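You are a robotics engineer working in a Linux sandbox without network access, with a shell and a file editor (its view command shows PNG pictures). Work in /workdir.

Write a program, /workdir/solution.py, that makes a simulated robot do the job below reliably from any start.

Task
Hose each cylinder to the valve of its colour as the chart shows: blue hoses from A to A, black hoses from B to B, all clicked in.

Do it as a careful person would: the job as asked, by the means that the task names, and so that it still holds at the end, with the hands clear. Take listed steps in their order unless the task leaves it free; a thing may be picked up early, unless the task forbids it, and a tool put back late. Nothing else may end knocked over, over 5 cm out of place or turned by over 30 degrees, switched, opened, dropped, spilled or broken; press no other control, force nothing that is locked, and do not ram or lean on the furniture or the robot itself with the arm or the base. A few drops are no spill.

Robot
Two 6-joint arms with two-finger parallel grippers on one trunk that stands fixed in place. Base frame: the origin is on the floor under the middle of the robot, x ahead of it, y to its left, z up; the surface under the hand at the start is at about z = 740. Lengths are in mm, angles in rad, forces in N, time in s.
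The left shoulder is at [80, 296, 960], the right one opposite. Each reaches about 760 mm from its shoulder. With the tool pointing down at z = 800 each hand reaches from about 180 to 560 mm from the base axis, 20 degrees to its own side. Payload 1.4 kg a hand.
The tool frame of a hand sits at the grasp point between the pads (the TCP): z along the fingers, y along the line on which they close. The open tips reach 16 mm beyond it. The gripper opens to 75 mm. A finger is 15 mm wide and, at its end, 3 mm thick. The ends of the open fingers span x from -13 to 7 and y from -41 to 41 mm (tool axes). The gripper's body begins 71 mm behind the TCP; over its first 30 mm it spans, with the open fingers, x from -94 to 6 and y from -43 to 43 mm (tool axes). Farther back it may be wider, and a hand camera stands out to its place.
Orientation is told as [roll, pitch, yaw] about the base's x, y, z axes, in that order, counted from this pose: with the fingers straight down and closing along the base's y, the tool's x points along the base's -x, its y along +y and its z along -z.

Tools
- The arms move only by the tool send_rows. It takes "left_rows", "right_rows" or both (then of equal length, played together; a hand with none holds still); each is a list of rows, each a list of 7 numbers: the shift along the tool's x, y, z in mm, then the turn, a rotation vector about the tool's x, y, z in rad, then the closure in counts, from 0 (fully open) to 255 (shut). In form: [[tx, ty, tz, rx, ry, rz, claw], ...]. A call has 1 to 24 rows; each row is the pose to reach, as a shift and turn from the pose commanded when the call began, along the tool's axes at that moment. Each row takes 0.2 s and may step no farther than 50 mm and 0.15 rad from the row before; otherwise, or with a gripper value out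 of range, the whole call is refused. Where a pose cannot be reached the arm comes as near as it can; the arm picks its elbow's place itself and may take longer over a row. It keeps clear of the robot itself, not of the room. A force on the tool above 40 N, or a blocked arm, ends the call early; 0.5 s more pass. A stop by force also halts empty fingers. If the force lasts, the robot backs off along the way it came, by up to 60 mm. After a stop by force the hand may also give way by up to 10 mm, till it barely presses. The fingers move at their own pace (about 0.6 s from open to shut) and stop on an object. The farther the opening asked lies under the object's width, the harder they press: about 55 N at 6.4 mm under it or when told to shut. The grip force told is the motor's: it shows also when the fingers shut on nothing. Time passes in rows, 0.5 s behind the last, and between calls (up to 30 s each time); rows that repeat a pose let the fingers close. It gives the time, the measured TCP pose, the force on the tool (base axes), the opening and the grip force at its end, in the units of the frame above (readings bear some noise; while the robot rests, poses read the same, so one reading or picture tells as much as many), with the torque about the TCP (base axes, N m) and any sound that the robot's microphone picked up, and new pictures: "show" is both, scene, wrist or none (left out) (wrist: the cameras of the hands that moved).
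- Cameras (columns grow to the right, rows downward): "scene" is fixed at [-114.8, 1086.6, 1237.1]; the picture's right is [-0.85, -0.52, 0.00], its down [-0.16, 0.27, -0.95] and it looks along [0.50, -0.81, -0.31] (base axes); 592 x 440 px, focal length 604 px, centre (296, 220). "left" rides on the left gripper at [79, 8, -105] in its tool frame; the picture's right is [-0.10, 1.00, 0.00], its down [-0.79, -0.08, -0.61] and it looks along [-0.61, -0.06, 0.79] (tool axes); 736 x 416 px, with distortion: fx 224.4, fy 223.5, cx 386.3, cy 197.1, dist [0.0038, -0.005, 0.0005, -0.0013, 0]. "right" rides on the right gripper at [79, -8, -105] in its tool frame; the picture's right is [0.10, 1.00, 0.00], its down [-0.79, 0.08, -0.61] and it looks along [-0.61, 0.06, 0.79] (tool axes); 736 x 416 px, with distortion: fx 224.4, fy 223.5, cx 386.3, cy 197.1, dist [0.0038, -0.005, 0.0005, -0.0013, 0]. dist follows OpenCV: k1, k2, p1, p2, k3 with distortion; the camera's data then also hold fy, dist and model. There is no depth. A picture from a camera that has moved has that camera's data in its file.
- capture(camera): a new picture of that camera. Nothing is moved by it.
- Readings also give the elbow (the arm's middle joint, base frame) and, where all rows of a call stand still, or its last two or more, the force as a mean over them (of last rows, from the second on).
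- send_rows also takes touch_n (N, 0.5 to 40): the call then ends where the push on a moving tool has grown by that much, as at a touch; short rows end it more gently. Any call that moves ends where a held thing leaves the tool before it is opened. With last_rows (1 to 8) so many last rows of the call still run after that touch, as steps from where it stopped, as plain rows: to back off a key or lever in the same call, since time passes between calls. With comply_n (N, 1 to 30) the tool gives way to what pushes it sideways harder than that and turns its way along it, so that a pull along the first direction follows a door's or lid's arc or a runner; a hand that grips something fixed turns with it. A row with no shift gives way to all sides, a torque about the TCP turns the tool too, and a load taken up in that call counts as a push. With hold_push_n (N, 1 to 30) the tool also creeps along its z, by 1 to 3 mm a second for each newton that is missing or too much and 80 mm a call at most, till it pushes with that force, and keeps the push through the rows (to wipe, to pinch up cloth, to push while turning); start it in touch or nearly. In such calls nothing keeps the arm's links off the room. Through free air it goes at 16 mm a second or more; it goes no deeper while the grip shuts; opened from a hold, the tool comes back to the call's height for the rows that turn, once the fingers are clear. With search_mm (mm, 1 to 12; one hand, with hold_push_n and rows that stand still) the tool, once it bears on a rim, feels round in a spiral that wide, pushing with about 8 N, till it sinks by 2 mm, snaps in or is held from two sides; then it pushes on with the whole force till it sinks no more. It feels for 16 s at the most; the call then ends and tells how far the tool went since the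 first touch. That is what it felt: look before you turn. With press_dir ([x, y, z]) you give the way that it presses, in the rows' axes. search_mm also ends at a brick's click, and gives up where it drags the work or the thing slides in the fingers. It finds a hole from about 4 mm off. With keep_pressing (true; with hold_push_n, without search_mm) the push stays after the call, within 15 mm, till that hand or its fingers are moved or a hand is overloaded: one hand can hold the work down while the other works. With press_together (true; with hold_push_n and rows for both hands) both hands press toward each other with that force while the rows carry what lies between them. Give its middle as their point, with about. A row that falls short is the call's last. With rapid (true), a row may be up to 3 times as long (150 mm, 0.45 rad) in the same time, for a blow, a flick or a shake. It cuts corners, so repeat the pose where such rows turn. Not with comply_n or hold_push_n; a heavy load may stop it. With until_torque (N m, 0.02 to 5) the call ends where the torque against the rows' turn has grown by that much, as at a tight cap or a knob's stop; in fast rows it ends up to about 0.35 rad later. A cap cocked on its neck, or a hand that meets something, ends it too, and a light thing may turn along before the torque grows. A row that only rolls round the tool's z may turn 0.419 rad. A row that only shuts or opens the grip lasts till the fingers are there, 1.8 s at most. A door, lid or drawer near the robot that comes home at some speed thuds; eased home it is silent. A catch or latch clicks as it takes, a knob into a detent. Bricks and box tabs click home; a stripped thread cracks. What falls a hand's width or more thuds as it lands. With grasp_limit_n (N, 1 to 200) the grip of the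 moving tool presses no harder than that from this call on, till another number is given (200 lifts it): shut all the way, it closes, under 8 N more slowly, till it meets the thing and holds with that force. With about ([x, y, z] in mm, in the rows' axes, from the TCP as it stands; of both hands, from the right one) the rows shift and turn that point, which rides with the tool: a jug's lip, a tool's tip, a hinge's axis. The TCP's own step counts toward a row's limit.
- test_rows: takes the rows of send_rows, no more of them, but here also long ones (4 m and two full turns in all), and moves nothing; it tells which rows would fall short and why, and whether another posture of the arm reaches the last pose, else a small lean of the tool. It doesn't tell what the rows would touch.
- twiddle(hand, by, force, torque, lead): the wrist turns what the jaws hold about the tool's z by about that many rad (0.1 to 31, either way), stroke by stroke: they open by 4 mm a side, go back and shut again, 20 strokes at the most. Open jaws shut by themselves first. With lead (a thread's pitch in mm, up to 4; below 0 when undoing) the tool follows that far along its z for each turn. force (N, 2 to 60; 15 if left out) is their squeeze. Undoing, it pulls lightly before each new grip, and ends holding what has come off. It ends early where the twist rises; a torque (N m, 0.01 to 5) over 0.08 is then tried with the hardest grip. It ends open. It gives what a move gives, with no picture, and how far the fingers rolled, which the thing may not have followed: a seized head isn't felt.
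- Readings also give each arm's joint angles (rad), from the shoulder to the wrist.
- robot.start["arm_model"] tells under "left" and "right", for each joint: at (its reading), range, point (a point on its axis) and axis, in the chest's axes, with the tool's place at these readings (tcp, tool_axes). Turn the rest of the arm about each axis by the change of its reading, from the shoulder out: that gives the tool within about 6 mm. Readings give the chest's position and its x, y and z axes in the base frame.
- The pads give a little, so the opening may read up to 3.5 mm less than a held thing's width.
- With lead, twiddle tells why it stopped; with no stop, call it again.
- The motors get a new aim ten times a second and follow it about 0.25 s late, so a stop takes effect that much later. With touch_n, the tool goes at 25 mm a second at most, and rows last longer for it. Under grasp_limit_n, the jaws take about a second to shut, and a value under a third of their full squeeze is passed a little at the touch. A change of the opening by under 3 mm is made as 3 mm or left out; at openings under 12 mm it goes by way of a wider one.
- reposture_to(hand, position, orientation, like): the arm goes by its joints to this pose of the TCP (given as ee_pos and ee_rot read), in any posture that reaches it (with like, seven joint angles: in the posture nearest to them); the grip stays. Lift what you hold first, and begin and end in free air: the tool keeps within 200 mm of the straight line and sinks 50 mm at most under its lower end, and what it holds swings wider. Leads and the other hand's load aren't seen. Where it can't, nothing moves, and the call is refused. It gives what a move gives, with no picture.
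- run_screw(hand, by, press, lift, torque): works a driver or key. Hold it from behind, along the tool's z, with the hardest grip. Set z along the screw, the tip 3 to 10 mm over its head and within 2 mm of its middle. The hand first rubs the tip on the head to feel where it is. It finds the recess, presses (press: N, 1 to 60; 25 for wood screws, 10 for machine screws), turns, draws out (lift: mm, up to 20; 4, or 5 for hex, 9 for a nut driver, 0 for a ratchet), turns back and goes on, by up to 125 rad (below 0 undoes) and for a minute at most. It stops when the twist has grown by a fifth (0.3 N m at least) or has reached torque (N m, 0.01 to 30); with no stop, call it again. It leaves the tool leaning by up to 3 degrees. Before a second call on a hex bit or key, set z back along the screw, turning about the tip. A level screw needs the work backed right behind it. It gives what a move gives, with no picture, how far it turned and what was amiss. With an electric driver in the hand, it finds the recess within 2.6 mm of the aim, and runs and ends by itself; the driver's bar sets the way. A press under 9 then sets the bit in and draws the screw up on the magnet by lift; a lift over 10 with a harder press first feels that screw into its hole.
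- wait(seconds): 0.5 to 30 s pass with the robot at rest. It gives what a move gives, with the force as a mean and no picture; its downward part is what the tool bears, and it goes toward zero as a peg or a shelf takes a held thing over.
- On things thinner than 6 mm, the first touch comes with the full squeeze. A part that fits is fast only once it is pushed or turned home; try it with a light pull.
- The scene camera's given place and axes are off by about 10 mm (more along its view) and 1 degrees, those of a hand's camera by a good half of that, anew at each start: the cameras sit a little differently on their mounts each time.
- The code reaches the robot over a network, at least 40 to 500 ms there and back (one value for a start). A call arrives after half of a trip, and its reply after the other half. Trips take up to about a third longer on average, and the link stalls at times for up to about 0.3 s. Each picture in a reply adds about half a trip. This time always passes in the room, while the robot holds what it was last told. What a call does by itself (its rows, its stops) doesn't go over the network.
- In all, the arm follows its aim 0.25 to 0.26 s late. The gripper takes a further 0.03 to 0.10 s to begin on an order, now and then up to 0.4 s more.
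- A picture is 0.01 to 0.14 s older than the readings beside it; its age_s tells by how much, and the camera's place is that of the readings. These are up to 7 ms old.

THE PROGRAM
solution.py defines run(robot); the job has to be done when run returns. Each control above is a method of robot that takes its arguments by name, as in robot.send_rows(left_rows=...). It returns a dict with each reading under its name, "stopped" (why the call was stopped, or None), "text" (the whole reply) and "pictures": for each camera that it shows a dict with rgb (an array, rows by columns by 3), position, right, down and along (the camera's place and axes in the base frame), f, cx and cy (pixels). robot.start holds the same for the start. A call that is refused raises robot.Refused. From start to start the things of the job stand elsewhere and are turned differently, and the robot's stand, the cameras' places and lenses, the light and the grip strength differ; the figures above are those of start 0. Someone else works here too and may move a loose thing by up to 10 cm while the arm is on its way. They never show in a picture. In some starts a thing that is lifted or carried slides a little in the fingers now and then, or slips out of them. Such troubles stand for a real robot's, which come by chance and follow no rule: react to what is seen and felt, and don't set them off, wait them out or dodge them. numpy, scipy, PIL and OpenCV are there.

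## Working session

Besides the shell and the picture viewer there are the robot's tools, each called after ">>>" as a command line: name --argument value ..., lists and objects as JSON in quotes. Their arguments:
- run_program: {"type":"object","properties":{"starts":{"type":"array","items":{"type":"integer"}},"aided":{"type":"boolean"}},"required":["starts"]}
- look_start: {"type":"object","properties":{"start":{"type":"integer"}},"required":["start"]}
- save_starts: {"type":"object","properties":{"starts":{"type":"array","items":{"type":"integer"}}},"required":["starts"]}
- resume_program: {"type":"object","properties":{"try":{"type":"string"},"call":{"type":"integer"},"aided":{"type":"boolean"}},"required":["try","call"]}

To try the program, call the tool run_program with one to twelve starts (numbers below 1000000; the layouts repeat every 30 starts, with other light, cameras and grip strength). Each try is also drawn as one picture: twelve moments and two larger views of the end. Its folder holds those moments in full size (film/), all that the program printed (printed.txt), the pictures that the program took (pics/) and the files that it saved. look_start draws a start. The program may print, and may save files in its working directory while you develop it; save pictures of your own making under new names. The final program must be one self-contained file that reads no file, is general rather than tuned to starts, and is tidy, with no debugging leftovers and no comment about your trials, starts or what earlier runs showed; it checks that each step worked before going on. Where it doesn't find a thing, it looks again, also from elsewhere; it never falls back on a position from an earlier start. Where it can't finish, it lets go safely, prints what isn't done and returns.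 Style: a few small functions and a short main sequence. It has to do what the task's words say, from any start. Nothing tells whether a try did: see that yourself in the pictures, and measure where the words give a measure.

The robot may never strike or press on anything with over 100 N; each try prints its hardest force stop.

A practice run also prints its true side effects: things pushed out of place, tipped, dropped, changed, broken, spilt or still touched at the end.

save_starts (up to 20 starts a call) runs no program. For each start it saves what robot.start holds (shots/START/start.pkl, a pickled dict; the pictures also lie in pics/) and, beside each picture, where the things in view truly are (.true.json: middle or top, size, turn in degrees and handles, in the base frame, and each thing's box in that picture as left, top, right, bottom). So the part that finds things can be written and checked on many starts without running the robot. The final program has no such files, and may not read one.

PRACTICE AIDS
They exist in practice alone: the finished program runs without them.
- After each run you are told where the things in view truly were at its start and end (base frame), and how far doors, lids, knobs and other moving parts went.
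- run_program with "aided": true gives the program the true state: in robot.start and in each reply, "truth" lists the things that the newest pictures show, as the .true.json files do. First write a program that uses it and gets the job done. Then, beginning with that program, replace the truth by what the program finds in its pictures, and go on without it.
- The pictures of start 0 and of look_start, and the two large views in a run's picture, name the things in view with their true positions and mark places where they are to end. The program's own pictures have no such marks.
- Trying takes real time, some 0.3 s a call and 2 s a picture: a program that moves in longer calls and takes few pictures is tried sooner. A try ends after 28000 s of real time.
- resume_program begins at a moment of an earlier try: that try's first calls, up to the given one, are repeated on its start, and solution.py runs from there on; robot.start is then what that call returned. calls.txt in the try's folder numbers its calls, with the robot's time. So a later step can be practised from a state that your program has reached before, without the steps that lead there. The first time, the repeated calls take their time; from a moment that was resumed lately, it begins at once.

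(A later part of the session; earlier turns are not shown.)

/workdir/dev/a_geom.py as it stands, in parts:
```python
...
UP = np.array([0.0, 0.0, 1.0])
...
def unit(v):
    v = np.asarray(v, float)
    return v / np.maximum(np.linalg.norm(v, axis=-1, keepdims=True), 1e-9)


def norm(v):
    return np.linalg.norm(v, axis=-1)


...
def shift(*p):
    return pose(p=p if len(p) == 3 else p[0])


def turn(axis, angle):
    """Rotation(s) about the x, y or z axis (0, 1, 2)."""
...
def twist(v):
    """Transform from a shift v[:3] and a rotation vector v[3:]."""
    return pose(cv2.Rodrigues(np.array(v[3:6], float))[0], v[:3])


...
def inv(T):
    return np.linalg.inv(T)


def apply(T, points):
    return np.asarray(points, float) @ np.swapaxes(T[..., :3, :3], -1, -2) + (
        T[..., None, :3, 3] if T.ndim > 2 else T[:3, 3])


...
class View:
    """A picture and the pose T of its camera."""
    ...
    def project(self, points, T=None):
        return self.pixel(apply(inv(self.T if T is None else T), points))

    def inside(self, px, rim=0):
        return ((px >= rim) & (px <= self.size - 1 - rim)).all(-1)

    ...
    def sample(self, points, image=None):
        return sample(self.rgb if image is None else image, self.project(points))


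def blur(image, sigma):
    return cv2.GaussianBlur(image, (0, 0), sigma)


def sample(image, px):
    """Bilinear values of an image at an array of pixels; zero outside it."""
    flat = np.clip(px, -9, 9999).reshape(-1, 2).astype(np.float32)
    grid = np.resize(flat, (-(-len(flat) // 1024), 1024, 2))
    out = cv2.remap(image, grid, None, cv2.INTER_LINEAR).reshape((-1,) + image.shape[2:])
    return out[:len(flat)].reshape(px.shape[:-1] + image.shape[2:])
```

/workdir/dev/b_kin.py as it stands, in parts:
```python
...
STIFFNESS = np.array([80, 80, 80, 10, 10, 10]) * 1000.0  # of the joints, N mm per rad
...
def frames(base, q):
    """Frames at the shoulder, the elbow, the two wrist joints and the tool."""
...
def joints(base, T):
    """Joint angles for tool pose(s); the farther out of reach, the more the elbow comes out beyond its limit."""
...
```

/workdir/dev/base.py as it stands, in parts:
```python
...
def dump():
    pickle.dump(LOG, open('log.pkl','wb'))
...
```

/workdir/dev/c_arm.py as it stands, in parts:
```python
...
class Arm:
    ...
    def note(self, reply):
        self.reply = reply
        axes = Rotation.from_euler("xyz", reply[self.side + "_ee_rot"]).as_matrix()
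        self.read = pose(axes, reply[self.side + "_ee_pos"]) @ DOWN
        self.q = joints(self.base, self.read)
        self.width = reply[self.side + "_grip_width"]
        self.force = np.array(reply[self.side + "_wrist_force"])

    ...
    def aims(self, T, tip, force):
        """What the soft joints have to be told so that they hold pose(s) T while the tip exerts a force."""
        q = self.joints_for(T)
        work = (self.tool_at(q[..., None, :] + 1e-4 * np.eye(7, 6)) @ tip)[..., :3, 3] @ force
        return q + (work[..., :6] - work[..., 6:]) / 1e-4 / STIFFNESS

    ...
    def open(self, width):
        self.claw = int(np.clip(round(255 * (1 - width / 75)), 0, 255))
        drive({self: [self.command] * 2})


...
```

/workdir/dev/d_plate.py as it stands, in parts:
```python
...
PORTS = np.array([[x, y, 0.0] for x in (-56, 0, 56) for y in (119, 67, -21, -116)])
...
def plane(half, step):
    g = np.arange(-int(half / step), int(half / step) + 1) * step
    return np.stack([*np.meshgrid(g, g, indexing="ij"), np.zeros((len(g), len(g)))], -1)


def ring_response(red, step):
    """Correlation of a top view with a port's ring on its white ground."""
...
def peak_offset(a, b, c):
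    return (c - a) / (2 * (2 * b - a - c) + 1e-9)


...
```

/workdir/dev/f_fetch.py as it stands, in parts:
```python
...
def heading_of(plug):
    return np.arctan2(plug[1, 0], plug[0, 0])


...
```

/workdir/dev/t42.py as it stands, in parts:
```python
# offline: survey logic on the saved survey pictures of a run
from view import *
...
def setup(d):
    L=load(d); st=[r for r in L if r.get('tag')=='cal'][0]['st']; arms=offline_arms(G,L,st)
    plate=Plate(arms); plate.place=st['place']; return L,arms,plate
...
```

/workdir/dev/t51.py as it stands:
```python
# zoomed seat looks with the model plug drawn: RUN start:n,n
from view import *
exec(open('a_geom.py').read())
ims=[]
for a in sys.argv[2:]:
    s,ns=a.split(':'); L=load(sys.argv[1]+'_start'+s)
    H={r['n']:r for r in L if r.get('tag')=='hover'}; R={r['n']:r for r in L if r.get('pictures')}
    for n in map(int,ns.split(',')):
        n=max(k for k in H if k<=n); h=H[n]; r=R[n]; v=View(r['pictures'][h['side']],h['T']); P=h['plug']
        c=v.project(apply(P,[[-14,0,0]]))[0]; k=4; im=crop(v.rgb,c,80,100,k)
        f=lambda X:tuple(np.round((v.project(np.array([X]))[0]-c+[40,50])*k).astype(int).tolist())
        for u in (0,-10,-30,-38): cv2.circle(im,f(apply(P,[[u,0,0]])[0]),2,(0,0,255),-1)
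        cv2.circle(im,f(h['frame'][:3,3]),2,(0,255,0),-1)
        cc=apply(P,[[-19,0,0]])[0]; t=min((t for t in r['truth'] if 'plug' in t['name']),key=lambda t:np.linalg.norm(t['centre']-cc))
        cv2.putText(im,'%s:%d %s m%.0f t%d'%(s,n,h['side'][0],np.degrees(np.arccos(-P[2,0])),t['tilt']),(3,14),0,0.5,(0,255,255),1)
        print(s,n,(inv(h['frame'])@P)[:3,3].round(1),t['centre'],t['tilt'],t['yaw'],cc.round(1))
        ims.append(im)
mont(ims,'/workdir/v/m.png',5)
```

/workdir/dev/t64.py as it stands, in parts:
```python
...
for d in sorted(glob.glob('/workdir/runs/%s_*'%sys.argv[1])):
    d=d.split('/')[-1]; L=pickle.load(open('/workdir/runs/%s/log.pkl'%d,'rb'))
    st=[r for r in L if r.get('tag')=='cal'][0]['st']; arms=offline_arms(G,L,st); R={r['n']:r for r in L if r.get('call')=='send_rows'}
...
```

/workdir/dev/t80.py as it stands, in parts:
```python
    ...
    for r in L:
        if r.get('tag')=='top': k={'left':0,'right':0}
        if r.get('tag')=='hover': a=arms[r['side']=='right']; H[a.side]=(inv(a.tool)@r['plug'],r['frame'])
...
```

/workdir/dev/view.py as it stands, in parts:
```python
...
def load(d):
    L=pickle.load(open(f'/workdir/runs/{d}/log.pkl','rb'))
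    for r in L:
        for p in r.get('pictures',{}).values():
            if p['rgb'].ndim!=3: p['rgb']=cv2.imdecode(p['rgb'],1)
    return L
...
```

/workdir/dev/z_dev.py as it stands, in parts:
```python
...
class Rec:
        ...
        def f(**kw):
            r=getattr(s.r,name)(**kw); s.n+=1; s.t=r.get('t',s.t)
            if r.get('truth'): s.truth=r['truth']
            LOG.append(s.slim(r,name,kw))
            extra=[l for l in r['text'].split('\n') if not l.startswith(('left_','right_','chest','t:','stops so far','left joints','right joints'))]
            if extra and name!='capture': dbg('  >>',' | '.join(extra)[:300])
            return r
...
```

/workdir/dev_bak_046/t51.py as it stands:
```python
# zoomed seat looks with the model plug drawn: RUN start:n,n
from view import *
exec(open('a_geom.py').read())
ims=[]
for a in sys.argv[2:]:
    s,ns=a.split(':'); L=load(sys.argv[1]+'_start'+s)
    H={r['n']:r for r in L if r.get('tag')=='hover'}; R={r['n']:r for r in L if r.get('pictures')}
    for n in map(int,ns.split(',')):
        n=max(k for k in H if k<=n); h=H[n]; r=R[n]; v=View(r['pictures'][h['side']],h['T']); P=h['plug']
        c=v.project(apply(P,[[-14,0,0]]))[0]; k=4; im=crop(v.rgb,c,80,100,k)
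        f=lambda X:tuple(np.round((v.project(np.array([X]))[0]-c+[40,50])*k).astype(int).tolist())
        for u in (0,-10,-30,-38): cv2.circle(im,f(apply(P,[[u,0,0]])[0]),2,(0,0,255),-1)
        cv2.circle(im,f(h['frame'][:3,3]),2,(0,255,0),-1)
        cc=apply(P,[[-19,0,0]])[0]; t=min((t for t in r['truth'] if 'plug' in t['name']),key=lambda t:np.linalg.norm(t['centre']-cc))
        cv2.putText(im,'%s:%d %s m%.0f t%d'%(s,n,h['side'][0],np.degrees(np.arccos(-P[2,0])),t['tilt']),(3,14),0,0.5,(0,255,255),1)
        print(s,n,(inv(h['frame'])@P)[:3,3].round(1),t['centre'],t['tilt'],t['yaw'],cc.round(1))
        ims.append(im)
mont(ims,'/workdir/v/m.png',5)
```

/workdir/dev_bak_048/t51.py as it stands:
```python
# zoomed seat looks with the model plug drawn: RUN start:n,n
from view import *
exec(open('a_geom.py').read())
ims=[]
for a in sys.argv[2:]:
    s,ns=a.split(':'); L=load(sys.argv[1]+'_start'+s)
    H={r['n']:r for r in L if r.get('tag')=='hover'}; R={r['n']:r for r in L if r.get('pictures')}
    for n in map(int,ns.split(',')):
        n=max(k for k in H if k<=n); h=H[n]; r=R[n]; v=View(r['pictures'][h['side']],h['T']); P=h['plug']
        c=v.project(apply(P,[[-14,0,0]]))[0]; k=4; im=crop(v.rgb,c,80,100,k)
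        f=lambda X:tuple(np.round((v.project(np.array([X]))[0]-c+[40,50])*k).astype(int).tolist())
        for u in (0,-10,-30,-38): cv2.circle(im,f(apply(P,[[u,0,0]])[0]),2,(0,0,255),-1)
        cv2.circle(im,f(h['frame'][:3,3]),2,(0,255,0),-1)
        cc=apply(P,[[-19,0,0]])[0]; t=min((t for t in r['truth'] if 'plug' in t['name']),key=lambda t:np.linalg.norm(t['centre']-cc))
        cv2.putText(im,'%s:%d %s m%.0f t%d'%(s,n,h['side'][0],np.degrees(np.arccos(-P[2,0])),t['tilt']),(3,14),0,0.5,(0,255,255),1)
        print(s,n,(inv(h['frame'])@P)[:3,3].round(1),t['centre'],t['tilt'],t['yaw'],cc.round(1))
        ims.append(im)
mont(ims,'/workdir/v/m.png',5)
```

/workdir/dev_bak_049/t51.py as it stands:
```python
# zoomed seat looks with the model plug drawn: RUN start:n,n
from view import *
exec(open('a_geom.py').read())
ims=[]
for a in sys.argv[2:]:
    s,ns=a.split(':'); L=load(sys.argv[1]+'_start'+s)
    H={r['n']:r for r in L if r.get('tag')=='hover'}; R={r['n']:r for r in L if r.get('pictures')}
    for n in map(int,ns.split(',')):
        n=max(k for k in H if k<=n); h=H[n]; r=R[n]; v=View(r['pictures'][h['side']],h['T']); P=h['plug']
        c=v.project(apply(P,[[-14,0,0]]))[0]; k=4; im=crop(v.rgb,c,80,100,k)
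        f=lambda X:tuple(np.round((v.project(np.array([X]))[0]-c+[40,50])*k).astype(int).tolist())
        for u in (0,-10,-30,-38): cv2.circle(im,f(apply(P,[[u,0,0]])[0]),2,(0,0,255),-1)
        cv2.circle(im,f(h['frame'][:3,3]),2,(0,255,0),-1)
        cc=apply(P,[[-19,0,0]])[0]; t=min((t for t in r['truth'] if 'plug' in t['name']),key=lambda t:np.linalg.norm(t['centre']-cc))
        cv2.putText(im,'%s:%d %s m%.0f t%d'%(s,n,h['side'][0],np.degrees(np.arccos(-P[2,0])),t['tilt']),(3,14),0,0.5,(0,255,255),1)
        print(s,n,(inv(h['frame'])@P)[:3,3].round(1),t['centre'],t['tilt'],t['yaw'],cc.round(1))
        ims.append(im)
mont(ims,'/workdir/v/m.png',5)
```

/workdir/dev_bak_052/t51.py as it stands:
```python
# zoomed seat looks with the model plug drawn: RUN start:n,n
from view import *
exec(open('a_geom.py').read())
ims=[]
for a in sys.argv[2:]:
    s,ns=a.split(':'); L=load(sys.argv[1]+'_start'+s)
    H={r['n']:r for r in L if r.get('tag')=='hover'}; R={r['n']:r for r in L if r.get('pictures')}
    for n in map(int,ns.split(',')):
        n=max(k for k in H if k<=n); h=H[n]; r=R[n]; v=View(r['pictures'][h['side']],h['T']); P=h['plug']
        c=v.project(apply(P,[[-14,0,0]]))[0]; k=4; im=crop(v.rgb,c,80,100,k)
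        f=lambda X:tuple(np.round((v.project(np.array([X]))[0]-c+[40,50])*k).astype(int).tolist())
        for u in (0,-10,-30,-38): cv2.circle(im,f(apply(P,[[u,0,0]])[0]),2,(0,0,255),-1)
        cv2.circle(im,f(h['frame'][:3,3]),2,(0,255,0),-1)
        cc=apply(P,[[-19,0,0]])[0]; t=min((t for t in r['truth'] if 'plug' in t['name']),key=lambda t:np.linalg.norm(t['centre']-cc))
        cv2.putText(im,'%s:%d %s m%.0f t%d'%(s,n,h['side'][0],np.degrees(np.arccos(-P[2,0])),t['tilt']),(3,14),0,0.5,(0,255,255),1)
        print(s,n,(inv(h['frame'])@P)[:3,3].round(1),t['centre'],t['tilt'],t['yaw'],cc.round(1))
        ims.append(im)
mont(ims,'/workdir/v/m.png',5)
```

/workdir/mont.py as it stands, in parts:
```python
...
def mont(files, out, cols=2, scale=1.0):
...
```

```bash
cd /workdir/dev; sed -i "s/if r.get('tag')=='top': k=/if r.get('tag') in('top','step'): k=/" t80.py; python3 t80.py 049,052
```

```text
0 True 12 My [-553. -242.  -86.  138.  474.] cam [-49. 263.  19.]
1 True 5 My [-1430.  -465.   225.   226.   333.] cam [-165.  158.    9.]
1 False 7 My [-1510. -1197.  -794.  -259.    27.] cam [-109.  196.   15.]
2 True 7 My [-697. -471. -175. -107.  517.] cam [-134. -136.   13.]
2 False 3 My [-477. -333. -189.  210.  609.] cam [-168. -116.   16.]
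3 True 13 My [-521. -277.  -63.   81.  153.] cam [ -51. -258.   19.]
3 False 2 My [-367. -238. -109.   20.  150.] cam [ -50. -267.   19.]
4 True 7 My [-977. -259.   10.  414.  787.] cam [-72. 239.  18.]
4 False 2 My [-1181. -1018.  -856.  -694.  -532.] cam [-80. 247.  21.]
5 True 13 My [-1758.  -201.    51.   194.   505.] cam [-12. 205.   9.]
5 False 5 My [-574. -306.  -43.   78.  109.] cam [ 29. 216.  14.]
6 True 20 My [-644. -361.   -0.  285. 1379.] cam [ -71. -144.   12.]
7 True 18 My [-464. -260. -118.  136.  375.] cam [   7. -254.   17.]
7 False 1 My [-349. -349. -349. -349. -349.] cam [   9. -257.   19.]
8 True 16 My [-671. -336. -172.   91. 1687.] cam [ -0. 248.  17.]
8 False 1 My [-398. -398. -398. -398. -398.] cam [-16. 234.  24.]
9 True 17 My [-573.  -94.  -21.  263.  784.] cam [ 63. 207.  10.]
9 False 3 My [-398.  -65.  269.  651. 1033.] cam [ 60. 212.  13.]
10 True 11 My [-555. -251.  489. 1007. 1194.] cam [  39. -153.    9.]
10 False 2 My [131. 177. 222. 268. 314.] cam [  37. -156.   15.]
11 True 10 My [-302. -114.   73.  358. 2703.] cam [  38. -257.   19.]
9:113 116 9 -90 [ 2.  9. -8.] [-2022.  1033. -1938.] [ 54. 212.  12.]
9:71 125 7 90 [-1. -2. -9.] [ 375. -349.  261.] [   9. -257.   19.]
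9:71 233 8 -55 [-1.  0. -9.] [ -52. -398.   85.] [-16. 234.  24.]
9:74 455 5 -100 [ -2.   6. -10.] [-1282.  -306. -1318.] [ 30. 220.  15.]
9:74 842 5 -100 [ 0.  1. -9.] [-251.   78. -268.] [ 29. 219.  15.]
9:74 1004 5 -100 [-3. -0. -5.] [-166.  -43. -143.] [ 35. 216.  11.]
2:102 912 4 -55 [-1. -1. -9.] [ 329. -532.  317.] [-76. 248.  24.]
2:105 617 1 -35 [-1.  1. -7.] [-156.  -40. -109.] [-170.  156.   14.]
2:109 597 1 -35 [-2.  1. -8.] [-116. -478.  -81.] [-165.  157.   11.]
2:109 749 2 35 [-4. -2. -5.] [ 162. -477.   94.] [-174. -116.   16.]
2:68 827 1 -65 [-3.  2. -8.] [-340. -926.   14.] [-105.  196.   15.]
2:68 1042 1 -65 [ -0.   2. -12.] [-277. -794. -113.] [-109.  202.   13.]
2:71 462 5 -80 [-3. -2. -5.] [ 362. -574.  503.] [-17. 200.  11.]
2:71 493 3 89 [ 2.  3. -8.] [-602.  150. -717.] [ -53. -255.   21.]
2:71 907 1 -70 [ -2.  -0. -11.] [   -1. -1467.   319.] [-89. 196.  15.]
2:71 1105 1 -70 [ -1.   0. -13.] [ -106. -1510.   247.] [-94. 198.  17.]
2:74 123 9 -90 [-1.  5. -8.] [-1030.   269. -1160.] [ 62. 215.  13.]
2:74 820 3 91 [-3. -0. -5.] [ 149. -367.  154.] [ -47. -279.   17.]
2:74 1248 2 65 [ 1. -2. -7.] [402. 609. 284.] [-114. -157.    6.]
2:74 1252 4 -55 [-7. -3. -6.] [  476. -1181.   459.] [-85. 247.  17.]
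2:92 113 9 -90 [-1. -1. -9.] [ 182. -398.  210.] [ 60. 190.  15.]
2:92 381 5 -80 [-0.  2. -8.] [-357.  109. -378.] [-19. 191.  14.]
2:95 547 10 79 [ 3. -3. -9.] [368. 131. 271.] [  33. -149.   17.]
2:96 491 10 80 [ 1. -2. -7.] [323. 314. 277.] [  42. -162.   12.]
2:96 756 2 35 [ 1. -0. -9.] [ 105. -189.   90.] [-168. -110.   16.]
2:99 613 1 -35 [-2.  0. -6.] [-26.  27.  56.] [-171.  155.   20.]
```

```bash
cd /workdir/dev; cat > t81.py <<'EOF'
from t42 import *
np.set_printoptions(precision=2)
d,side,a0,b0=sys.argv[1],sys.argv[2],int(sys.argv[3]),int(sys.argv[4])
L,arms,plate=setup(d); cmd={}; grip=None
for r in L:
    if r.get('tag')=='hover' and r['side'][0]==side:
        a=arms[side=='r']; grip=inv(a.tool)@r['plug']; frame=r['frame']
    if r.get('call') not in('start','send_rows','wait'): continue
    for a in arms:
        a.note(r)
        if r['call']=='start': cmd[a.side]=a.read
        rows=r['kw'].get(a.side+'_rows')
        if rows: want=cmd[a.side]@twist(rows[-1][:6])
        if r.get('stopped') or (rows and 'out of reach' in r['text']): cmd[a.side]=a.read
        elif rows: cmd[a.side]=want
        if a0<=r['n']<=b0 and rows and a.side[0]==side and grip is not None:
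            tau=(joints(a.base,want)-a.q)*STIFFNESS/1000
            nom=(a.aims(a.tool,grip,-8*UP)-a.q)*STIFFNESS/1000
            F=frames(a.base,a.q)
            print(r['n'],'q',a.q,'tau',tau,'nom',nom,'F',a.force,'T',r[a.side+'_torque'],'wrist',F[2][:3,3].round(),F[3][:3,3].round())
EOF
python3 t81.py 052_start71 l 1104 1112; python3 t81.py 052_start68 l 826 834;  python3 t79.py 052_start68 l 815 834; python3 t79.py 052_start68 l 1036 1050; cat /workdir/runs/052_start71/pics/1089_left.json
```

```text
1105 q [-0.56  0.31  0.85 -2.13 -0.55 -0.37] tau [0.99 2.65 2.04 0.86 0.26 0.16] nom [ 0.    2.62  1.97  1.2   0.41 -0.01] F [ 1.1 -1.6  9.5] T [0.39, 0.01, -0.16] wrist [231. 193. 980.] [283. 161. 939.]
1106 q [-0.54  0.35  0.89 -2.26 -0.6  -0.35] tau [0.71 3.25 1.81 0.85 0.32 0.17] nom [-0.    2.61  1.88  1.26  0.42 -0.01] F [-1.9  0.5  9.1] T [0.43, 0.04, -0.18] wrist [226. 202. 970.] [280. 169. 932.]
1107 q [-0.54  0.35  0.89 -2.28 -0.59 -0.35] tau [1.04 3.02 1.43 0.98 0.27 0.21] nom [-0.    2.61  1.87  1.27  0.41 -0.01] F [-0.9  2.3 12.6] T [0.56, 0.08, -0.22] wrist [224. 201. 968.] [279. 169. 930.]
1108 q [-0.52  0.41  0.92 -2.44 -0.62 -0.33] tau [1.05 2.65 1.59 1.22 0.18 0.23] nom [-0.    2.64  1.79  1.36  0.39 -0.  ] F [ 0.7 -1.5  7.5] T [0.44, -0.01, -0.11] wrist [220. 208. 957.] [277. 175. 923.]
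1109 q [-0.52  0.41  0.9  -2.4  -0.62 -0.33] tau [0.98 3.15 1.56 1.02 0.2  0.21] nom [ 0.    2.66  1.82  1.33  0.41 -0.01] F [ 0.9 -1.2  8.3] T [0.46, 0.05, -0.05] wrist [225. 206. 959.] [281. 173. 924.]
1110 q [-0.5   0.48  0.92 -2.56 -0.66 -0.31] tau [0.93 2.51 1.51 1.29 0.26 0.24] nom [ 0.    2.68  1.7   1.4   0.39 -0.  ] F [-0.5 -0.9  9.1] T [0.52, -0.02, -0.04] wrist [222. 212. 946.] [282. 179. 916.]
1111 q [-0.5   0.47  0.91 -2.52 -0.66 -0.31] tau [0.86 3.15 1.21 1.08 0.24 0.28] nom [ 0.    2.69  1.74  1.38  0.4  -0.01] F [-0.5 -1.2 11.1] T [0.53, 0.0, 0.0] wrist [225. 209. 948.] [284. 177. 918.]
1112 q [-0.5   0.44  0.89 -2.49 -0.67 -0.29] tau [ 0.83 -0.26 -0.28  0.02  0.06  0.06] nom [ 0.    2.73  1.82  1.38  0.4  -0.01] F [-2.1  0.1  2.4] T [0.13, -0.05, 0.03] wrist [228. 207. 954.] [287. 175. 924.]
827 q [-0.21  0.25  0.92 -1.94 -0.73 -0.66] tau [1.17 2.01 1.44 0.7  0.53 0.14] nom [0.   2.27 1.75 0.99 0.58 0.  ] F [-1.1 -1.1  4.6] T [0.26, -0.18, -0.02] wrist [240. 262. 983.] [289. 251. 929.]
828 q [-0.18  0.3   0.96 -2.08 -0.78 -0.63] tau [1.13 2.46 0.55 0.9  0.54 0.06] nom [0.   2.25 1.63 1.04 0.6  0.01] F [-0.7 -1.   8.7] T [0.51, -0.05, -0.04] wrist [231. 269. 972.] [284. 259. 921.]
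829 q [-0.18  0.3   0.96 -2.08 -0.79 -0.64] tau [0.85 2.65 0.57 0.84 0.61 0.14] nom [0.   2.24 1.62 1.03 0.6  0.01] F [-4.5 -1.5  9.9] T [0.58, -0.09, 0.03] wrist [232. 269. 971.] [285. 260. 920.]
830 q [-0.15  0.36  0.99 -2.2  -0.84 -0.62] tau [0.88 2.44 0.55 0.86 0.66 0.12] nom [0.   2.22 1.48 1.06 0.63 0.  ] F [-1.9  0.6  9.4] T [0.36, -0.02, 0.0] wrist [227. 275. 961.] [282. 267. 913.]
831 q [-0.15  0.36  0.99 -2.21 -0.84 -0.6 ] tau [ 0.45  2.85  0.7   0.8   0.63 -0.03] nom [-0.    2.22  1.49  1.06  0.62 -0.  ] F [-3.1  0.1  8.9] T [0.39, -0.04, 0.12] wrist [227. 275. 961.] [282. 267. 913.]
832 q [-0.12  0.43  1.02 -2.36 -0.89 -0.58] tau [0.93 2.23 0.14 0.99 0.6  0.01] nom [0.   2.19 1.33 1.09 0.63 0.  ] F [-2.2  1.  11.4] T [0.53, 0.01, 0.02] wrist [220. 281. 950.] [278. 274. 905.]
833 q [-0.12  0.43  1.02 -2.35 -0.9  -0.58] tau [0.53 2.61 0.29 0.9  0.68 0.06] nom [-0.    2.19  1.32  1.08  0.63  0.  ] F [-3.7 -0.1 13.2] T [0.61, -0.04, 0.1] wrist [221. 281. 950.] [279. 274. 905.]
834 q [-0.12  0.39  1.01 -2.32 -0.9  -0.58] tau [ 0.47  0.07 -0.97 -0.1   0.1   0.01] nom [-0.    2.19  1.39  1.08  0.63  0.  ] F [-2.  -0.2 -2.2] T [-0.01, -0.11, 0.08] wrist [221. 281. 955.] [279. 274. 910.]
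827 9 tip [-0.8 -1.5 -4.3] tilt [ 1.7 -0.7] F [-2.9  2.4 -8.2] M [-340. -926.   14.] w 11.8 room 45  
828 6 tip [-0.4 -1.4 -4.3] tilt [-1.8 -1. ] F [ -1.4   6.6 -10.1] M [-1008.  -582.  -848.] w 11.8 room 39  
829 9 tip [-0.4 -1.4 -4.8] tilt [-2.  -1.1] F [  0.5   5.4 -11.6] M [-800. -689. -470.] w 11.8 room 40  
830 6 tip [-0.  -2.1 -4.4] tilt [-5.2 -0.7] F [ -0.2   4.5 -10.9] M [-617. -756. -356.] w 11.8 room 37  
831 7 tip [-0.4 -1.5 -4.3] tilt [-5.1 -0.2] F [  1.4   3.3 -14.2] M [ -272. -1182.  -151.] w 11.8 room 37  
832 6 tip [-0.2 -1.6 -4.2] tilt [-8.2 -0.7] F [-1.4  6.2 -9.3] M [-840. -347. -968.] w 11.8 room 26  
833 7 tip [-0.2 -1.5 -4. ] tilt [-8.4 -0.6] F [  1.3   3.9 -12.7] M [-439. -941. -256.] w 11.8 room 26  
834 4 tip [ 0.4 -1.8  1.5] tilt [-8.5 -0.4] F [ 0.5  4.  -1.4] M [-498. -114. -501.] w 11.8 room 29  
1042 8 tip [-6.2 -1.4 -4.2] tilt [ 1.4 -0.6] F [ -0.2   2.1 -12. ] M [-277. -794. -113.] w 11.8 room 42  
1043 6 tip [-6.  -0.9 -4.3] tilt [-2.1 -0.9] F [ 1.   1.4 -9.8] M [-255. -136. -120.] w 11.8 room 38  
1044 7 tip [-5.9 -0.9 -4.2] tilt [-2.1 -0.7] F [  2.    2.8 -14.6] M [-341. -854. -220.] w 11.8 room 38  
1045 8 tip [-5.3 -2.2 -4.1] tilt [3.8 0.1] F [ 1.4  1.2 -7.9] M [-205.  518. -269.] w 11.8 room 46  
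1046 7 tip [-5.2 -2.3 -5.4] tilt [ 4.2 -0.1] F [ 0.8 -1.5 -9.5] M [ 327. -231.  354.] w 11.8 room 47  
1047 5 tip [-5.3 -2.2 -5.1] tilt [6.8 0.3] F [ 2.8  1.1 -8.1] M [-207.  820. -339.] w 11.8 room 50  
1048 7 tip [-6.1 -1.1 -8.3] tilt [ 8.  -0.5] F [-1.6 -0.9 -7.7] M [ 163. -463.  151.] w 11.8 room 52  snap
1049 4 tip [-4.8 -1.2 -6.9] tilt [ 8.  -0.7] F [-1.5  1.6  7.3] M [-565. 1172. -523.] w 11.8 room 53  cat: /workdir/runs/052_start71/pics/1089_left.json: No such file or directory
```

```bash
cd /workdir/dev; grep -h "^\[815 \|^\[845 \|^\[1090 " ../runs/052_start71/notes.txt | sed 's/  */ /g' | cut -c1-420; cat > t82.py <<'EOF'
import glob,re,sys,numpy as np
rows=[]
for d in sorted(glob.glob('/workdir/runs/%s_*'%sys.argv[1])):
    if len(sys.argv)>2 and d.split('start')[1] in sys.argv[2:]: continue
    cur={}
    for l in open(d+'/notes.txt'):
        m=re.match(r'\[(\d+) \d+s\] (.*)',l)
        if not m: continue
        w=m[2].split()
        if w[0]=='STEP': hose=re.search(r'\(.*?\)',m[2]).group().replace(' ','')
        if w[0]=='take': taker=w[1]; k={'left':0,'right':0}
        if w[0]=='lifted': lifted=float(w[1])
        if w[0]=='land': wd=float(re.search(r'q\d\.\d\d\[.*?\] (\S+) (\d+)',m[2])[1]); npo=int(re.search(r'q\d\.\d\d\[.*?\] (\S+) (\d+)',m[2])[2])
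        if w[0]=='drag':
            P=np.array([np.array(x.split(),float) for x in re.findall(r'\[(.*?)\]',m[2])]); pulls=re.findall(r'(\d+\.\d):',m[2])
            cur[w[1]]=dict(s=d.split('start')[1],n=m[1],hose=hose,side=w[1][0]+'HT'[w[1]==taker],k=k[w[1]],hole=float(w[4]),z0=P[0,2],x=P[-1,0],z=P[-1,2],steps=len(P)-1,pull=float(pulls[-1]),up=float(w[-1]),p=[],w=wd,np=npo,lifted=lifted); rows.append(cur[w[1]]); k[w[1]]+=1
        if w[0]=='pulse': cur[w[1]]['p'].append('%s:%s%s'%(w[2].split('.')[0],w[-2],'*' if w[-1]=='True' else ''))
good=[r for r in rows if len(r['p'])==1 and '*' in r['p'][0]]
for t in 'HT':
    R=[r for r in good if r['side'][1]==t]; print(t,len(R),*[(q,np.percentile([f(r) for r in R],[0,10,50,90,100]).round(1).tolist()) for q,f in (('z0',lambda r:r['z0']),('x',lambda r:r['x']),('x-hole',lambda r:r['x']+2.4*(r['z0']+.85)),('dz',lambda r:r['z']-r['z0']),('up',lambda r:r['up']),('steps',lambda r:r['steps']))])
for r in rows:
    if r not in good and r['k']==0: print(r['s'],r['n'],r['hose'],r['side'],r['w'],'ports',r['np'],'z0 %.1f x %.1f x-hole %.1f dz %.1f'%(r['z0'],r['x'],r['x']+2.4*(r['z0']+.85),r['z']-r['z0']),'steps',r['steps'],r['pull'],'up',r['up'],*r['p'])
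EOF
python3 t82.py 052 113
```

```text
[815 1236s] drag left 59 hole -4.0 [10.4 0.8 1.1] 3.0:[9.9 0.6 1.1] 3.5:[8.8 0.3 1. ] 4.0:[ 8. -2.6 1.1] 4.5:[6.7 1. 1.1] 4.5:[ 4.9 -0. 1.1] 4.5:[ 2.1 -0.3 1.1] 4.5:[ 1.7 -0.3 1.3] 5.0:[-0.4 -0.3 1.1] 5.0:[-1.1 -0.3 1.1] 5.5:[-3.2 0.2 1.3] 5.5:[-8.1 0.6 0.2] 5.5:[-8.2 0.7 0.2] side 0.2 upright 2.3
[845 1266s] drag left 59 hole -4.0 [10.8 -0.2 1. ] 3.0:[ 9.5 -0.6 1. ] 3.5:[ 9.1 -0.6 1. ] 4.0:[ 7.8 -1.3 1. ] 4.5:[ 6.1 -0.8 1.3] 4.5:[ 3.9 -0.4 1.3] 4.5:[1.6 0.1 0.9] 4.5:[-0.5 -0.1 1.2] 4.5:[-2.2 0.1 1.4] 4.5:[-6.4 -0.1 0.7] 4.5:[-6.6 -0.3 0.6] 5.0:[-6.7 -0.3 0.6] side 0.7 upright 2.5
[1090 1543s] drag left 59 hole -4.0 [ 9.2 -0.4 1.3] 3.0:[ 9. -0.4 1.2] 3.5:[ 8.9 -0. 1.2] 4.0:[ 7.8 -0.1 1.2] 4.5:[ 6.3 -0.1 1.3] 4.5:[ 2.8 -0.7 1.3] 4.5:[ 1.2 -0.7 1.3] 4.5:[ 0. -0.6 1.3] 5.0:[-1.6 -0.5 1.4] 5.0:[-2.8 -0.4 1.5] 5.5:[-3.8 -0.3 1.8] 6.0:[-8.5 -0.6 0.9] 6.0:[-8.6 -0.6 0.8] 6.5:[-8.7 -1. 0.8] side 0.8 upright 3.9
H 55 ('z0', [-2.4, -1.9, -1.3, -0.6, -0.1]) ('x', [-2.4, -0.9, 0.8, 2.7, 3.6]) ('x-hole', [-3.4, -2.3, 0.1, 1.3, 1.6]) ('dz', [-1.6, -1.3, -0.4, 0.8, 1.3]) ('up', [3.1, 4.1, 5.0, 6.0, 6.6]) ('steps', [3.0, 4.0, 5.0, 7.6, 9.0])
T 46 ('z0', [-1.6, -0.9, 0.4, 1.1, 1.6]) ('x', [-9.0, -4.8, -2.9, 0.7, 3.2]) ('x-hole', [-3.7, -1.3, 0.2, 1.5, 2.4]) ('dz', [-2.2, -1.2, -0.6, 0.1, 0.5]) ('up', [3.5, 4.4, 6.5, 7.8, 8.7]) ('steps', [3.0, 5.0, 7.0, 9.0, 12.0])
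102 266 (9,7) lT 13.6 ports 6 z0 -0.4 x -13.0 x-hole -11.9 dz -0.1 steps 5 3.5 up 0.6
102 701 (5,3) rH 13.6 ports 1 z0 -1.0 x -6.3 x-hole -6.7 dz 1.4 steps 4 4.0 up 0.2
102 909 (4,2) lH 13.4 ports 1 z0 -1.6 x -0.4 x-hole -2.2 dz 0.8 steps 6 4.0 up 4.2 1:5.7 -2:10.0*
105 600 (1,11) lT 12.9 ports 2 z0 1.6 x -5.1 x-hole 0.8 dz -1.1 steps 7 3.5 up 4.8 1:8.3 -2:13.2*
109 578 (1,11) lT 13.3 ports 2 z0 0.9 x -2.0 x-hole 2.2 dz -1.5 steps 7 4.5 up 4.7 1:7.9 -2:11.4*
109 722 (4,2) rT 12.2 ports 2 z0 0.2 x -2.8 x-hole -0.3 dz 0.1 steps 9 5.0 up 3.2 1:7.1 -2:11.0*
68 788 (1,11) lT 11.8 ports 1 z0 -0.1 x -1.6 x-hole 0.2 dz -0.1 steps 6 4.0 up -0.1
68 826 (1,11) rH 13.5 ports 1 z0 -1.7 x -0.0 x-hole -2.0 dz -0.7 steps 7 4.5 up 6.3
68 1021 (1,11) lT 11.8 ports 1 z0 0.3 x -7.8 x-hole -5.0 dz -0.1 steps 11 5.0 up 4.5 1:6.0 -2:6.0 4:7.2 7:10.1*
71 211 (9,7) rH 12.4 ports 4 z0 -0.6 x 0.3 x-hole 0.9 dz 0.0 steps 8 5.0 up 5.2 1:6.9 -2:12.1*
71 443 (5,3) lT 12.1 ports 5 z0 0.7 x -4.1 x-hole -0.4 dz -0.3 steps 6 4.0 up 4.7 1:8.2 -2:9.1 -5:9.0 -8:8.9
71 461 (5,3) rH 13.3 ports 2 z0 -1.4 x 2.4 x-hole 1.1 dz 0.5 steps 5 4.5 up 4.0 1:6.2 -2:10.1*
71 815 (1,11) lT 13.0 ports 2 z0 1.1 x -8.2 x-hole -3.5 dz -0.9 steps 12 5.5 up 2.3
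71 888 (1,11) rH 13.5 ports 1 z0 -2.0 x -4.7 x-hole -7.5 dz 1.1 steps 5 3.5 up 0.6
71 1090 (1,11) lT 12.1 ports 2 z0 1.3 x -8.7 x-hole -3.5 dz -0.5 steps 13 6.5 up 3.9 1:5.4 -2:6.1 -5:4.6 -8:3.4
71 1104 (1,11) rH 13.3 ports 1 z0 -1.9 x 3.3 x-hole 0.8 dz 0.2 steps 4 4.0 up 4.1
74 102 (9,7) lT 11.8 ports 9 z0 0.4 x -2.6 x-hole 0.4 dz -0.5 steps 8 5.0 up 5.8 1:7.9 -2:12.4*
74 349 (5,3) lT 12.0 ports 7 z0 -0.1 x -0.2 x-hole 1.6 dz -0.7 steps 6 4.0 up 5.2
74 366 (5,3) rH 13.5 ports 2 z0 -0.2 x -9.4 x-hole -7.8 dz 1.2 steps 6 4.0 up 1.2
74 496 (5,3) rT 12.0 ports 2 z0 1.3 x -11.3 x-hole -6.1 dz 0.8 steps 6 4.5 up 1.6
74 614 (5,3) rT 13.3 ports 2 z0 1.8 x -13.4 x-hole -7.0 dz 2.0 steps 9 4.0 up 0.8
74 770 (5,3) rT 11.7 ports 2 z0 4.6 x -11.4 x-hole 1.7 dz -1.5 steps 9 4.5 up 2.5
74 819 (5,3) lH 12.0 ports 6 z0 -0.4 x 0.1 x-hole 1.2 dz -0.8 steps 7 4.0 up 5.2
74 1061 (5,3) rH 13.4 ports 3 z0 0.2 x -11.2 x-hole -8.7 dz 0.4 steps 7 3.5 up 1.1
74 1225 (4,2) rT 12.0 ports 4 z0 -0.2 x 0.1 x-hole 1.7 dz -0.9 steps 9 5.5 up 5.5 1:6.9 -2:10.3*
74 1247 (4,2) lH 13.0 ports 3 z0 -0.3 x -0.3 x-hole 1.0 dz -1.2 steps 7 4.5 up 4.4 1:6.6 -2:11.0*
92 96 (9,7) lT 12.6 ports 6 z0 -0.3 x 0.1 x-hole 1.4 dz -0.6 steps 5 4.0 up 5.0 1:6.4 -2:10.8*
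92 362 (5,3) lT 13.3 ports 5 z0 -0.7 x 0.1 x-hole 0.5 dz -0.2 steps 8 5.0 up 3.5 1:6.0 -2:7.9*
92 634 (0,10) rT 13.0 ports 1 z0 -0.4 x -3.7 x-hole -2.6 dz 0.2 steps 8 4.0 up 6.4
92 654 (0,10) lH 13.7 ports 1 z0 -2.1 x 2.0 x-hole -1.0 dz 1.5 steps 6 4.0 up 2.5
92 1028 (1,11) lT 11.9 ports 2 z0 -0.2 x -2.8 x-hole -1.2 dz -0.5 steps 10 5.5 up 4.9 1:6.5 -2:9.9*
95 151 (9,7) lT 11.9 ports 6 z0 1.7 x -10.2 x-hole -4.1 dz 0.0 steps 4 3.0 up 0.9
95 530 (0,10) rT 13.6 ports 2 z0 -2.0 x 0.4 x-hole -2.4 dz -0.9 steps 5 3.5 up 9.2 1:10.9 -2:14.4*
96 468 (0,10) rT 11.8 ports 3 z0 0.8 x -6.0 x-hole -2.0 dz -0.9 steps 6 3.5 up 7.4 1:9.2 -2:13.4*
96 737 (4,2) rT 13.7 ports 1 z0 0.4 x -4.1 x-hole -1.1 dz -0.2 steps 9 5.0 up 5.2 1:6.7 -2:8.7 -5:12.5*
99 594 (1,11) lT 13.5 ports 2 z0 1.2 x -2.4 x-hole 2.5 dz -1.9 steps 7 4.0 up 4.4 1:7.9 -2:12.1*
```

```bash
cd /workdir/dev; grep -h "plan \|plate " ../runs/052_start74/notes.txt; awk -F'[][ ]' '$2>=325 && $2<=430' ../runs/052_start74/notes.txt | grep -v "  plug\|   T" | sed 's/  */ /g; s/\[ /[/g; s/ \]/]/g' | cut -c1-300; python3 t51.py 052 74:356,361,363,365,384,489,493,495,1058,1060 >/dev/null
```

```text
[43 75s] plan 9,7 0@-90/0@90 | 8,6 11@-65/294@55[-30,30] | 5,3 112@-80[-30,-30]/0@90 | 4,2 42@-55/344@65[0,32] | 0,10 23@-90/305@80[0,-32] | 1,11 620@-65*[-30,-30]/1@80 |
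[43 75s] plate [395.673 -20.932 777.768   0.008] 0.97 19
[326 479s] take left [207.9 -6.5 741.7] axis [0.103 0.181 -0.978] miss [-0.71 1.75 -0.66 -0. -0.01 0.01] 12.0
[326 479s] STEP (5, 3) black ['left', 'right']
[330 484s] top q0.64[-0.8 0.7] q0.58[0.5 -0.5]
[336 492s] land left [10.3 -0.4 5.7] [0. 0. 0. 0. 0. 0.] q0.47[-1. 0.7] 12.0 7 
[349 504s] drag left 59 hole -1.8 [8.6 -2.4 -0.1] 3.0:[6.9 -2.3 0.] 3.0:[6.1 -2. -0.1] 3.5:[4.9 -1.3 -0.1] 4.0:[3.1 -0.2 0.1] 4.0:[-0.2 -0.5 -0.8] 4.0:[-0.2 -0.5 -0.8] side 0.9 upright 5.2
[354 509s] land right [10.5 0.2 7.3] [0. 0. 0. 0. 0. 0.] q0.73[0.5 -0.5] 13.5 2 
[366 517s] drag right 56 hole -1.6 [8.9 0.8 -0.2] 3.0:[7.8 0.9 0.1] 3.5:[3.9 2. 0.9] 3.5:[-1.5 -1.9 0.9]? 3.5:[-4.4 -0.1 1.5]? 3.5:[-5.4 -0.9 0.9]? 4.0:[-9.4 0.3 1.]? side -0.0 upright 1.2
[373 527s] land right [10.3 -1.8 3.3] [0. 0. 0. 0. 0. 0.] q0.76[0.8 -0.5] 13.5 3 
[385 535s] drag right 56 hole -1.3 [10.1 0.3 -0.3] 3.0:[9.9 0.4 -0.1] 3.5:[7.1 1.3 0.3] 3.5:[3.5 2. 1.3] 3.5:[-2.4 -2.4 1.]? 3.5:[-7.1 1.2 1.7]? 3.5:[-10.3 -1.4 1.1]? side -0.1 upright 0.7
[394 546s] land right [12.8 -2.3 2.5] [10.9 3.3 9.1] [0. -0.03 0.02 -0. -0. -0.01] q0.77[0.8 -0.5] 13.5 2 
[398 549s] drag right 56 hole 0.7 [7.2 6.9 -1.1] 3.0:[-3.6 2.4 -0.1] 3.0:[-11.5 -1.4 0.1]? side 0.0 upright 0.2
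[405 559s] land right [10. -0.7 8.5] [0. -0.03 0.02 -0. -0. -0.01] q0.74[0.5 -0.5] 13.5 2 
[409 562s] drag right 56 hole -0.4 [5. 4.7 -0.7] 3.0:[-4.4 -5.5 -0.8]? 3.0:[-10.7 4.7 -0.6] side 0.0 upright 0.6
```

View /workdir/v/m.png

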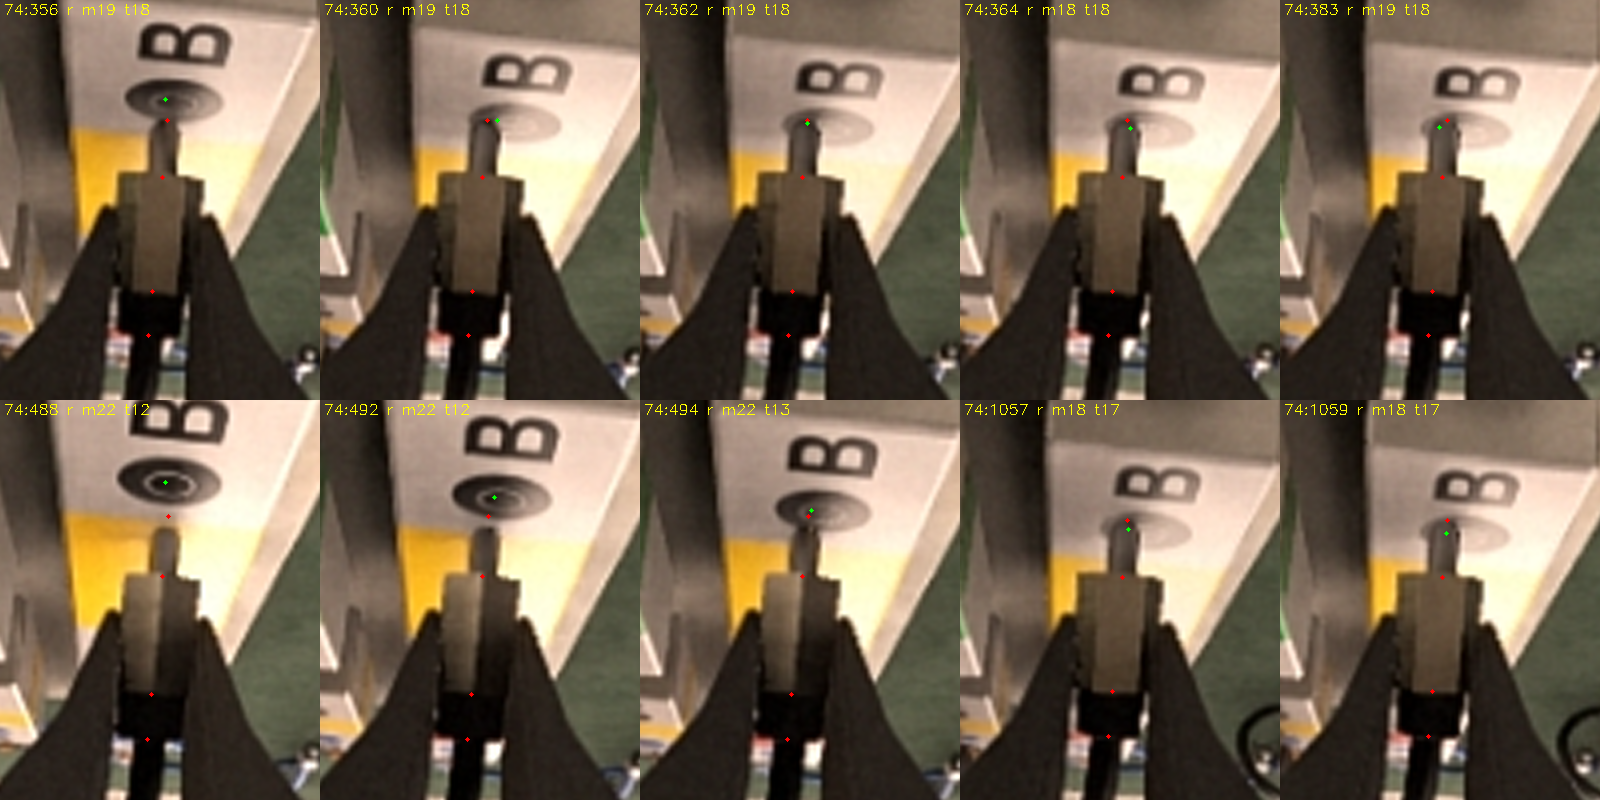

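```bash
cd /workdir/dev; cat > t83.py <<'EOF'
# dataset of hover looks
from t42 import *
out=[]
for d in sorted(sum([glob.glob('/workdir/runs/%s_*'%r) for r in sys.argv[1].split(',')],[])):
    d=d.split('/')[-1]; L=pickle.load(open('/workdir/runs/%s/log.pkl'%d,'rb')); R={r['n']:r for r in L if r.get('pictures')}
    place=[r for r in L if r.get('tag')=='cal'][0]['st']['place']; PT=shift(place[:3])@turn(2,place[3]); hoses=[]
    for h in L:
        if h.get('tag')=='step': hoses=h['st']['hoses']
        if h.get('tag')!='hover': continue
        port=norm(apply(PT,PORTS)-h['frame'][:3,3]).argmin()
        if norm(apply(PT,PORTS[port])-h['frame'][:3,3])>15: continue
        yaw=np.radians(5*round(np.degrees(heading_of(inv(PT)@h['frame']))/5))
        out.append(dict(d=d[2:].replace('_start',':'),n=h['n'],port=port,yaw=yaw,pic=R[h['n']]['pictures'][h['side']],T=shift(PORTS[port])@turn(2,yaw)@inv(h['frame'])@h['T'],tip=(inv(h['frame'])@h['plug'])[:3,3],hoses=hoses,camT=h['T'],plug=h['plug']))
pickle.dump(out,open('/workdir/v/hovers.pkl','wb')); print(len(out))
EOF
python3 t83.py 052; cat > t84.py <<'EOF'
from t42 import *
np.set_printoptions(precision=2)
H=pickle.load(open('/workdir/v/hovers.pkl','rb'))
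def rim_response(red, step):
    slope = np.gradient(np.log(blur(red, 1.0) + 20))
    strength = cv2.dilate(np.hypot(*slope), np.ones((7, 7))) + 0.004
    grid = plane(11.5, step); rim = np.exp(-((norm(grid) - 8.5) / 0.5) ** 2)
    return sum(cv2.filter2D(s / strength, -1, rim * unit(grid)[..., i] / rim.sum()) for i, s in enumerate(slope))
def peak(s,k,step):
    n=len(s)//2; s=s[n-k:n+k+1,n-k:n+k+1]; a,b=np.unravel_index(s.argmax(),s.shape)
    if not(0<min(a,b) and max(a,b)<2*k): return 0,np.zeros(3)
    return s[a,b],step*np.array([peak_offset(*s[a-1:a+2,b])+a-k,peak_offset(*s[a,b-1:b+2])+b-k,0])
rows=[]
for h in H:
    if h['d']=='2:113': continue
    v=View({**h['pic'],'rgb':cv2.imdecode(h['pic']['rgb'],1)},h['T']); step=0.4; patch=plane(11.5+6,step)
    for i,p in enumerate(PORTS):
        px=v.project(patch+p)
        if unit(h['T'][:3,3]-p)[2]<0.2 or not v.inside(px).all(): continue
        red=sample(v.rgb[...,0],px); white=np.percentile(red,75)
        a=peak(ring_response(np.clip(red,.45*white,white),step),15,step); b=peak(rim_response(red,step),15,step)
        R=turn(2,-h['yaw'])[:3,:3]
        rows.append(dict(d=h['d'],n=h['n'],i=i,own=i==h['port'],used=any(i in x for x in h['hoses']),s0=a[0],o0=R@a[1],s1=b[0],o1=R@b[1],tip=h['tip'],im=np.uint8(sample(v.rgb,v.project(patch@R+p)))))
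pickle.dump(rows,open('/workdir/v/rims.pkl','wb'))
P=[0,2,10,50,90,98,100]
for name,sel in (('own',lambda r:r['own']),('free',lambda r:not r['own'] and not r['used']),('used',lambda r:r['used'])):
    R=[r for r in rows if sel(r)]; print(name,len(R),'ncc',np.percentile([r['s0'] for r in R],P),'rim',np.percentile([r['s1'] for r in R],P))
    G_=[r for r in R if r['s0']>(0.5 if name=='own' else 0.8) and r['s1']>0.3]
    if G_: print('   diff x',np.percentile([(r['o1']-r['o0'])[0] for r in G_],P),'y',np.percentile([(r['o1']-r['o0'])[1] for r in G_],P))
R=[r for r in rows if r['own'] and (abs(r['o1']-r['o0'])[1]>0.7 or abs(r['o1']-r['o0'])[0]>1.5 or r['s1']<0.4 or r['s0']<0.5)]; print(len(R))
ims=[]
for r in R[::max(1,len(R)//40)][:40]:
    im=cv2.resize(np.ascontiguousarray(r['im'][...,::-1]),None,fx=2,fy=2); c=len(im)//2
    for o,s,col in ((r['o0'],r['s0'],(0,0,255)),(r['o1'],r['s1'],(0,255,0))):
        if s: cv2.circle(im,(int(c+o[1]*5),int(c+o[0]*5)),42,col,1)
    cv2.putText(im,'%s %d %.2f %.2f'%(r['d'][2:],r['n'],r['s0'],r['s1']),(2,12),0,0.42,(255,255,0),1); ims.append(im)
mont(ims,'/workdir/v/m.png',8)
EOF
time python3 t84.py
```

```text
1667
own 1516 ncc [0.   0.5  0.74 0.84 0.93 0.95 0.96] rim [0.   0.46 0.49 0.56 0.62 0.64 0.69]
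   diff x [-0.6  -0.18  0.09  0.41  0.85  1.14  2.08] y [-1.32 -0.81 -0.48 -0.08  0.77  2.15  5.28]
free 6385 ncc [0.   0.   0.   0.84 0.95 0.96 0.97] rim [-0.05  0.    0.    0.58  0.7   0.72  0.79]
   diff x [-2.21 -0.6  -0.21  0.16  0.68  1.14  2.65] y [-1.48 -0.7  -0.33 -0.04  0.23  0.49  1.27]
used 6064 ncc [0.   0.   0.   0.62 0.75 0.77 0.79] rim [0.   0.   0.   0.5  0.59 0.62 0.67]
254
real	1m55.754s
user	1m54.631s
sys	0m0.962s
```

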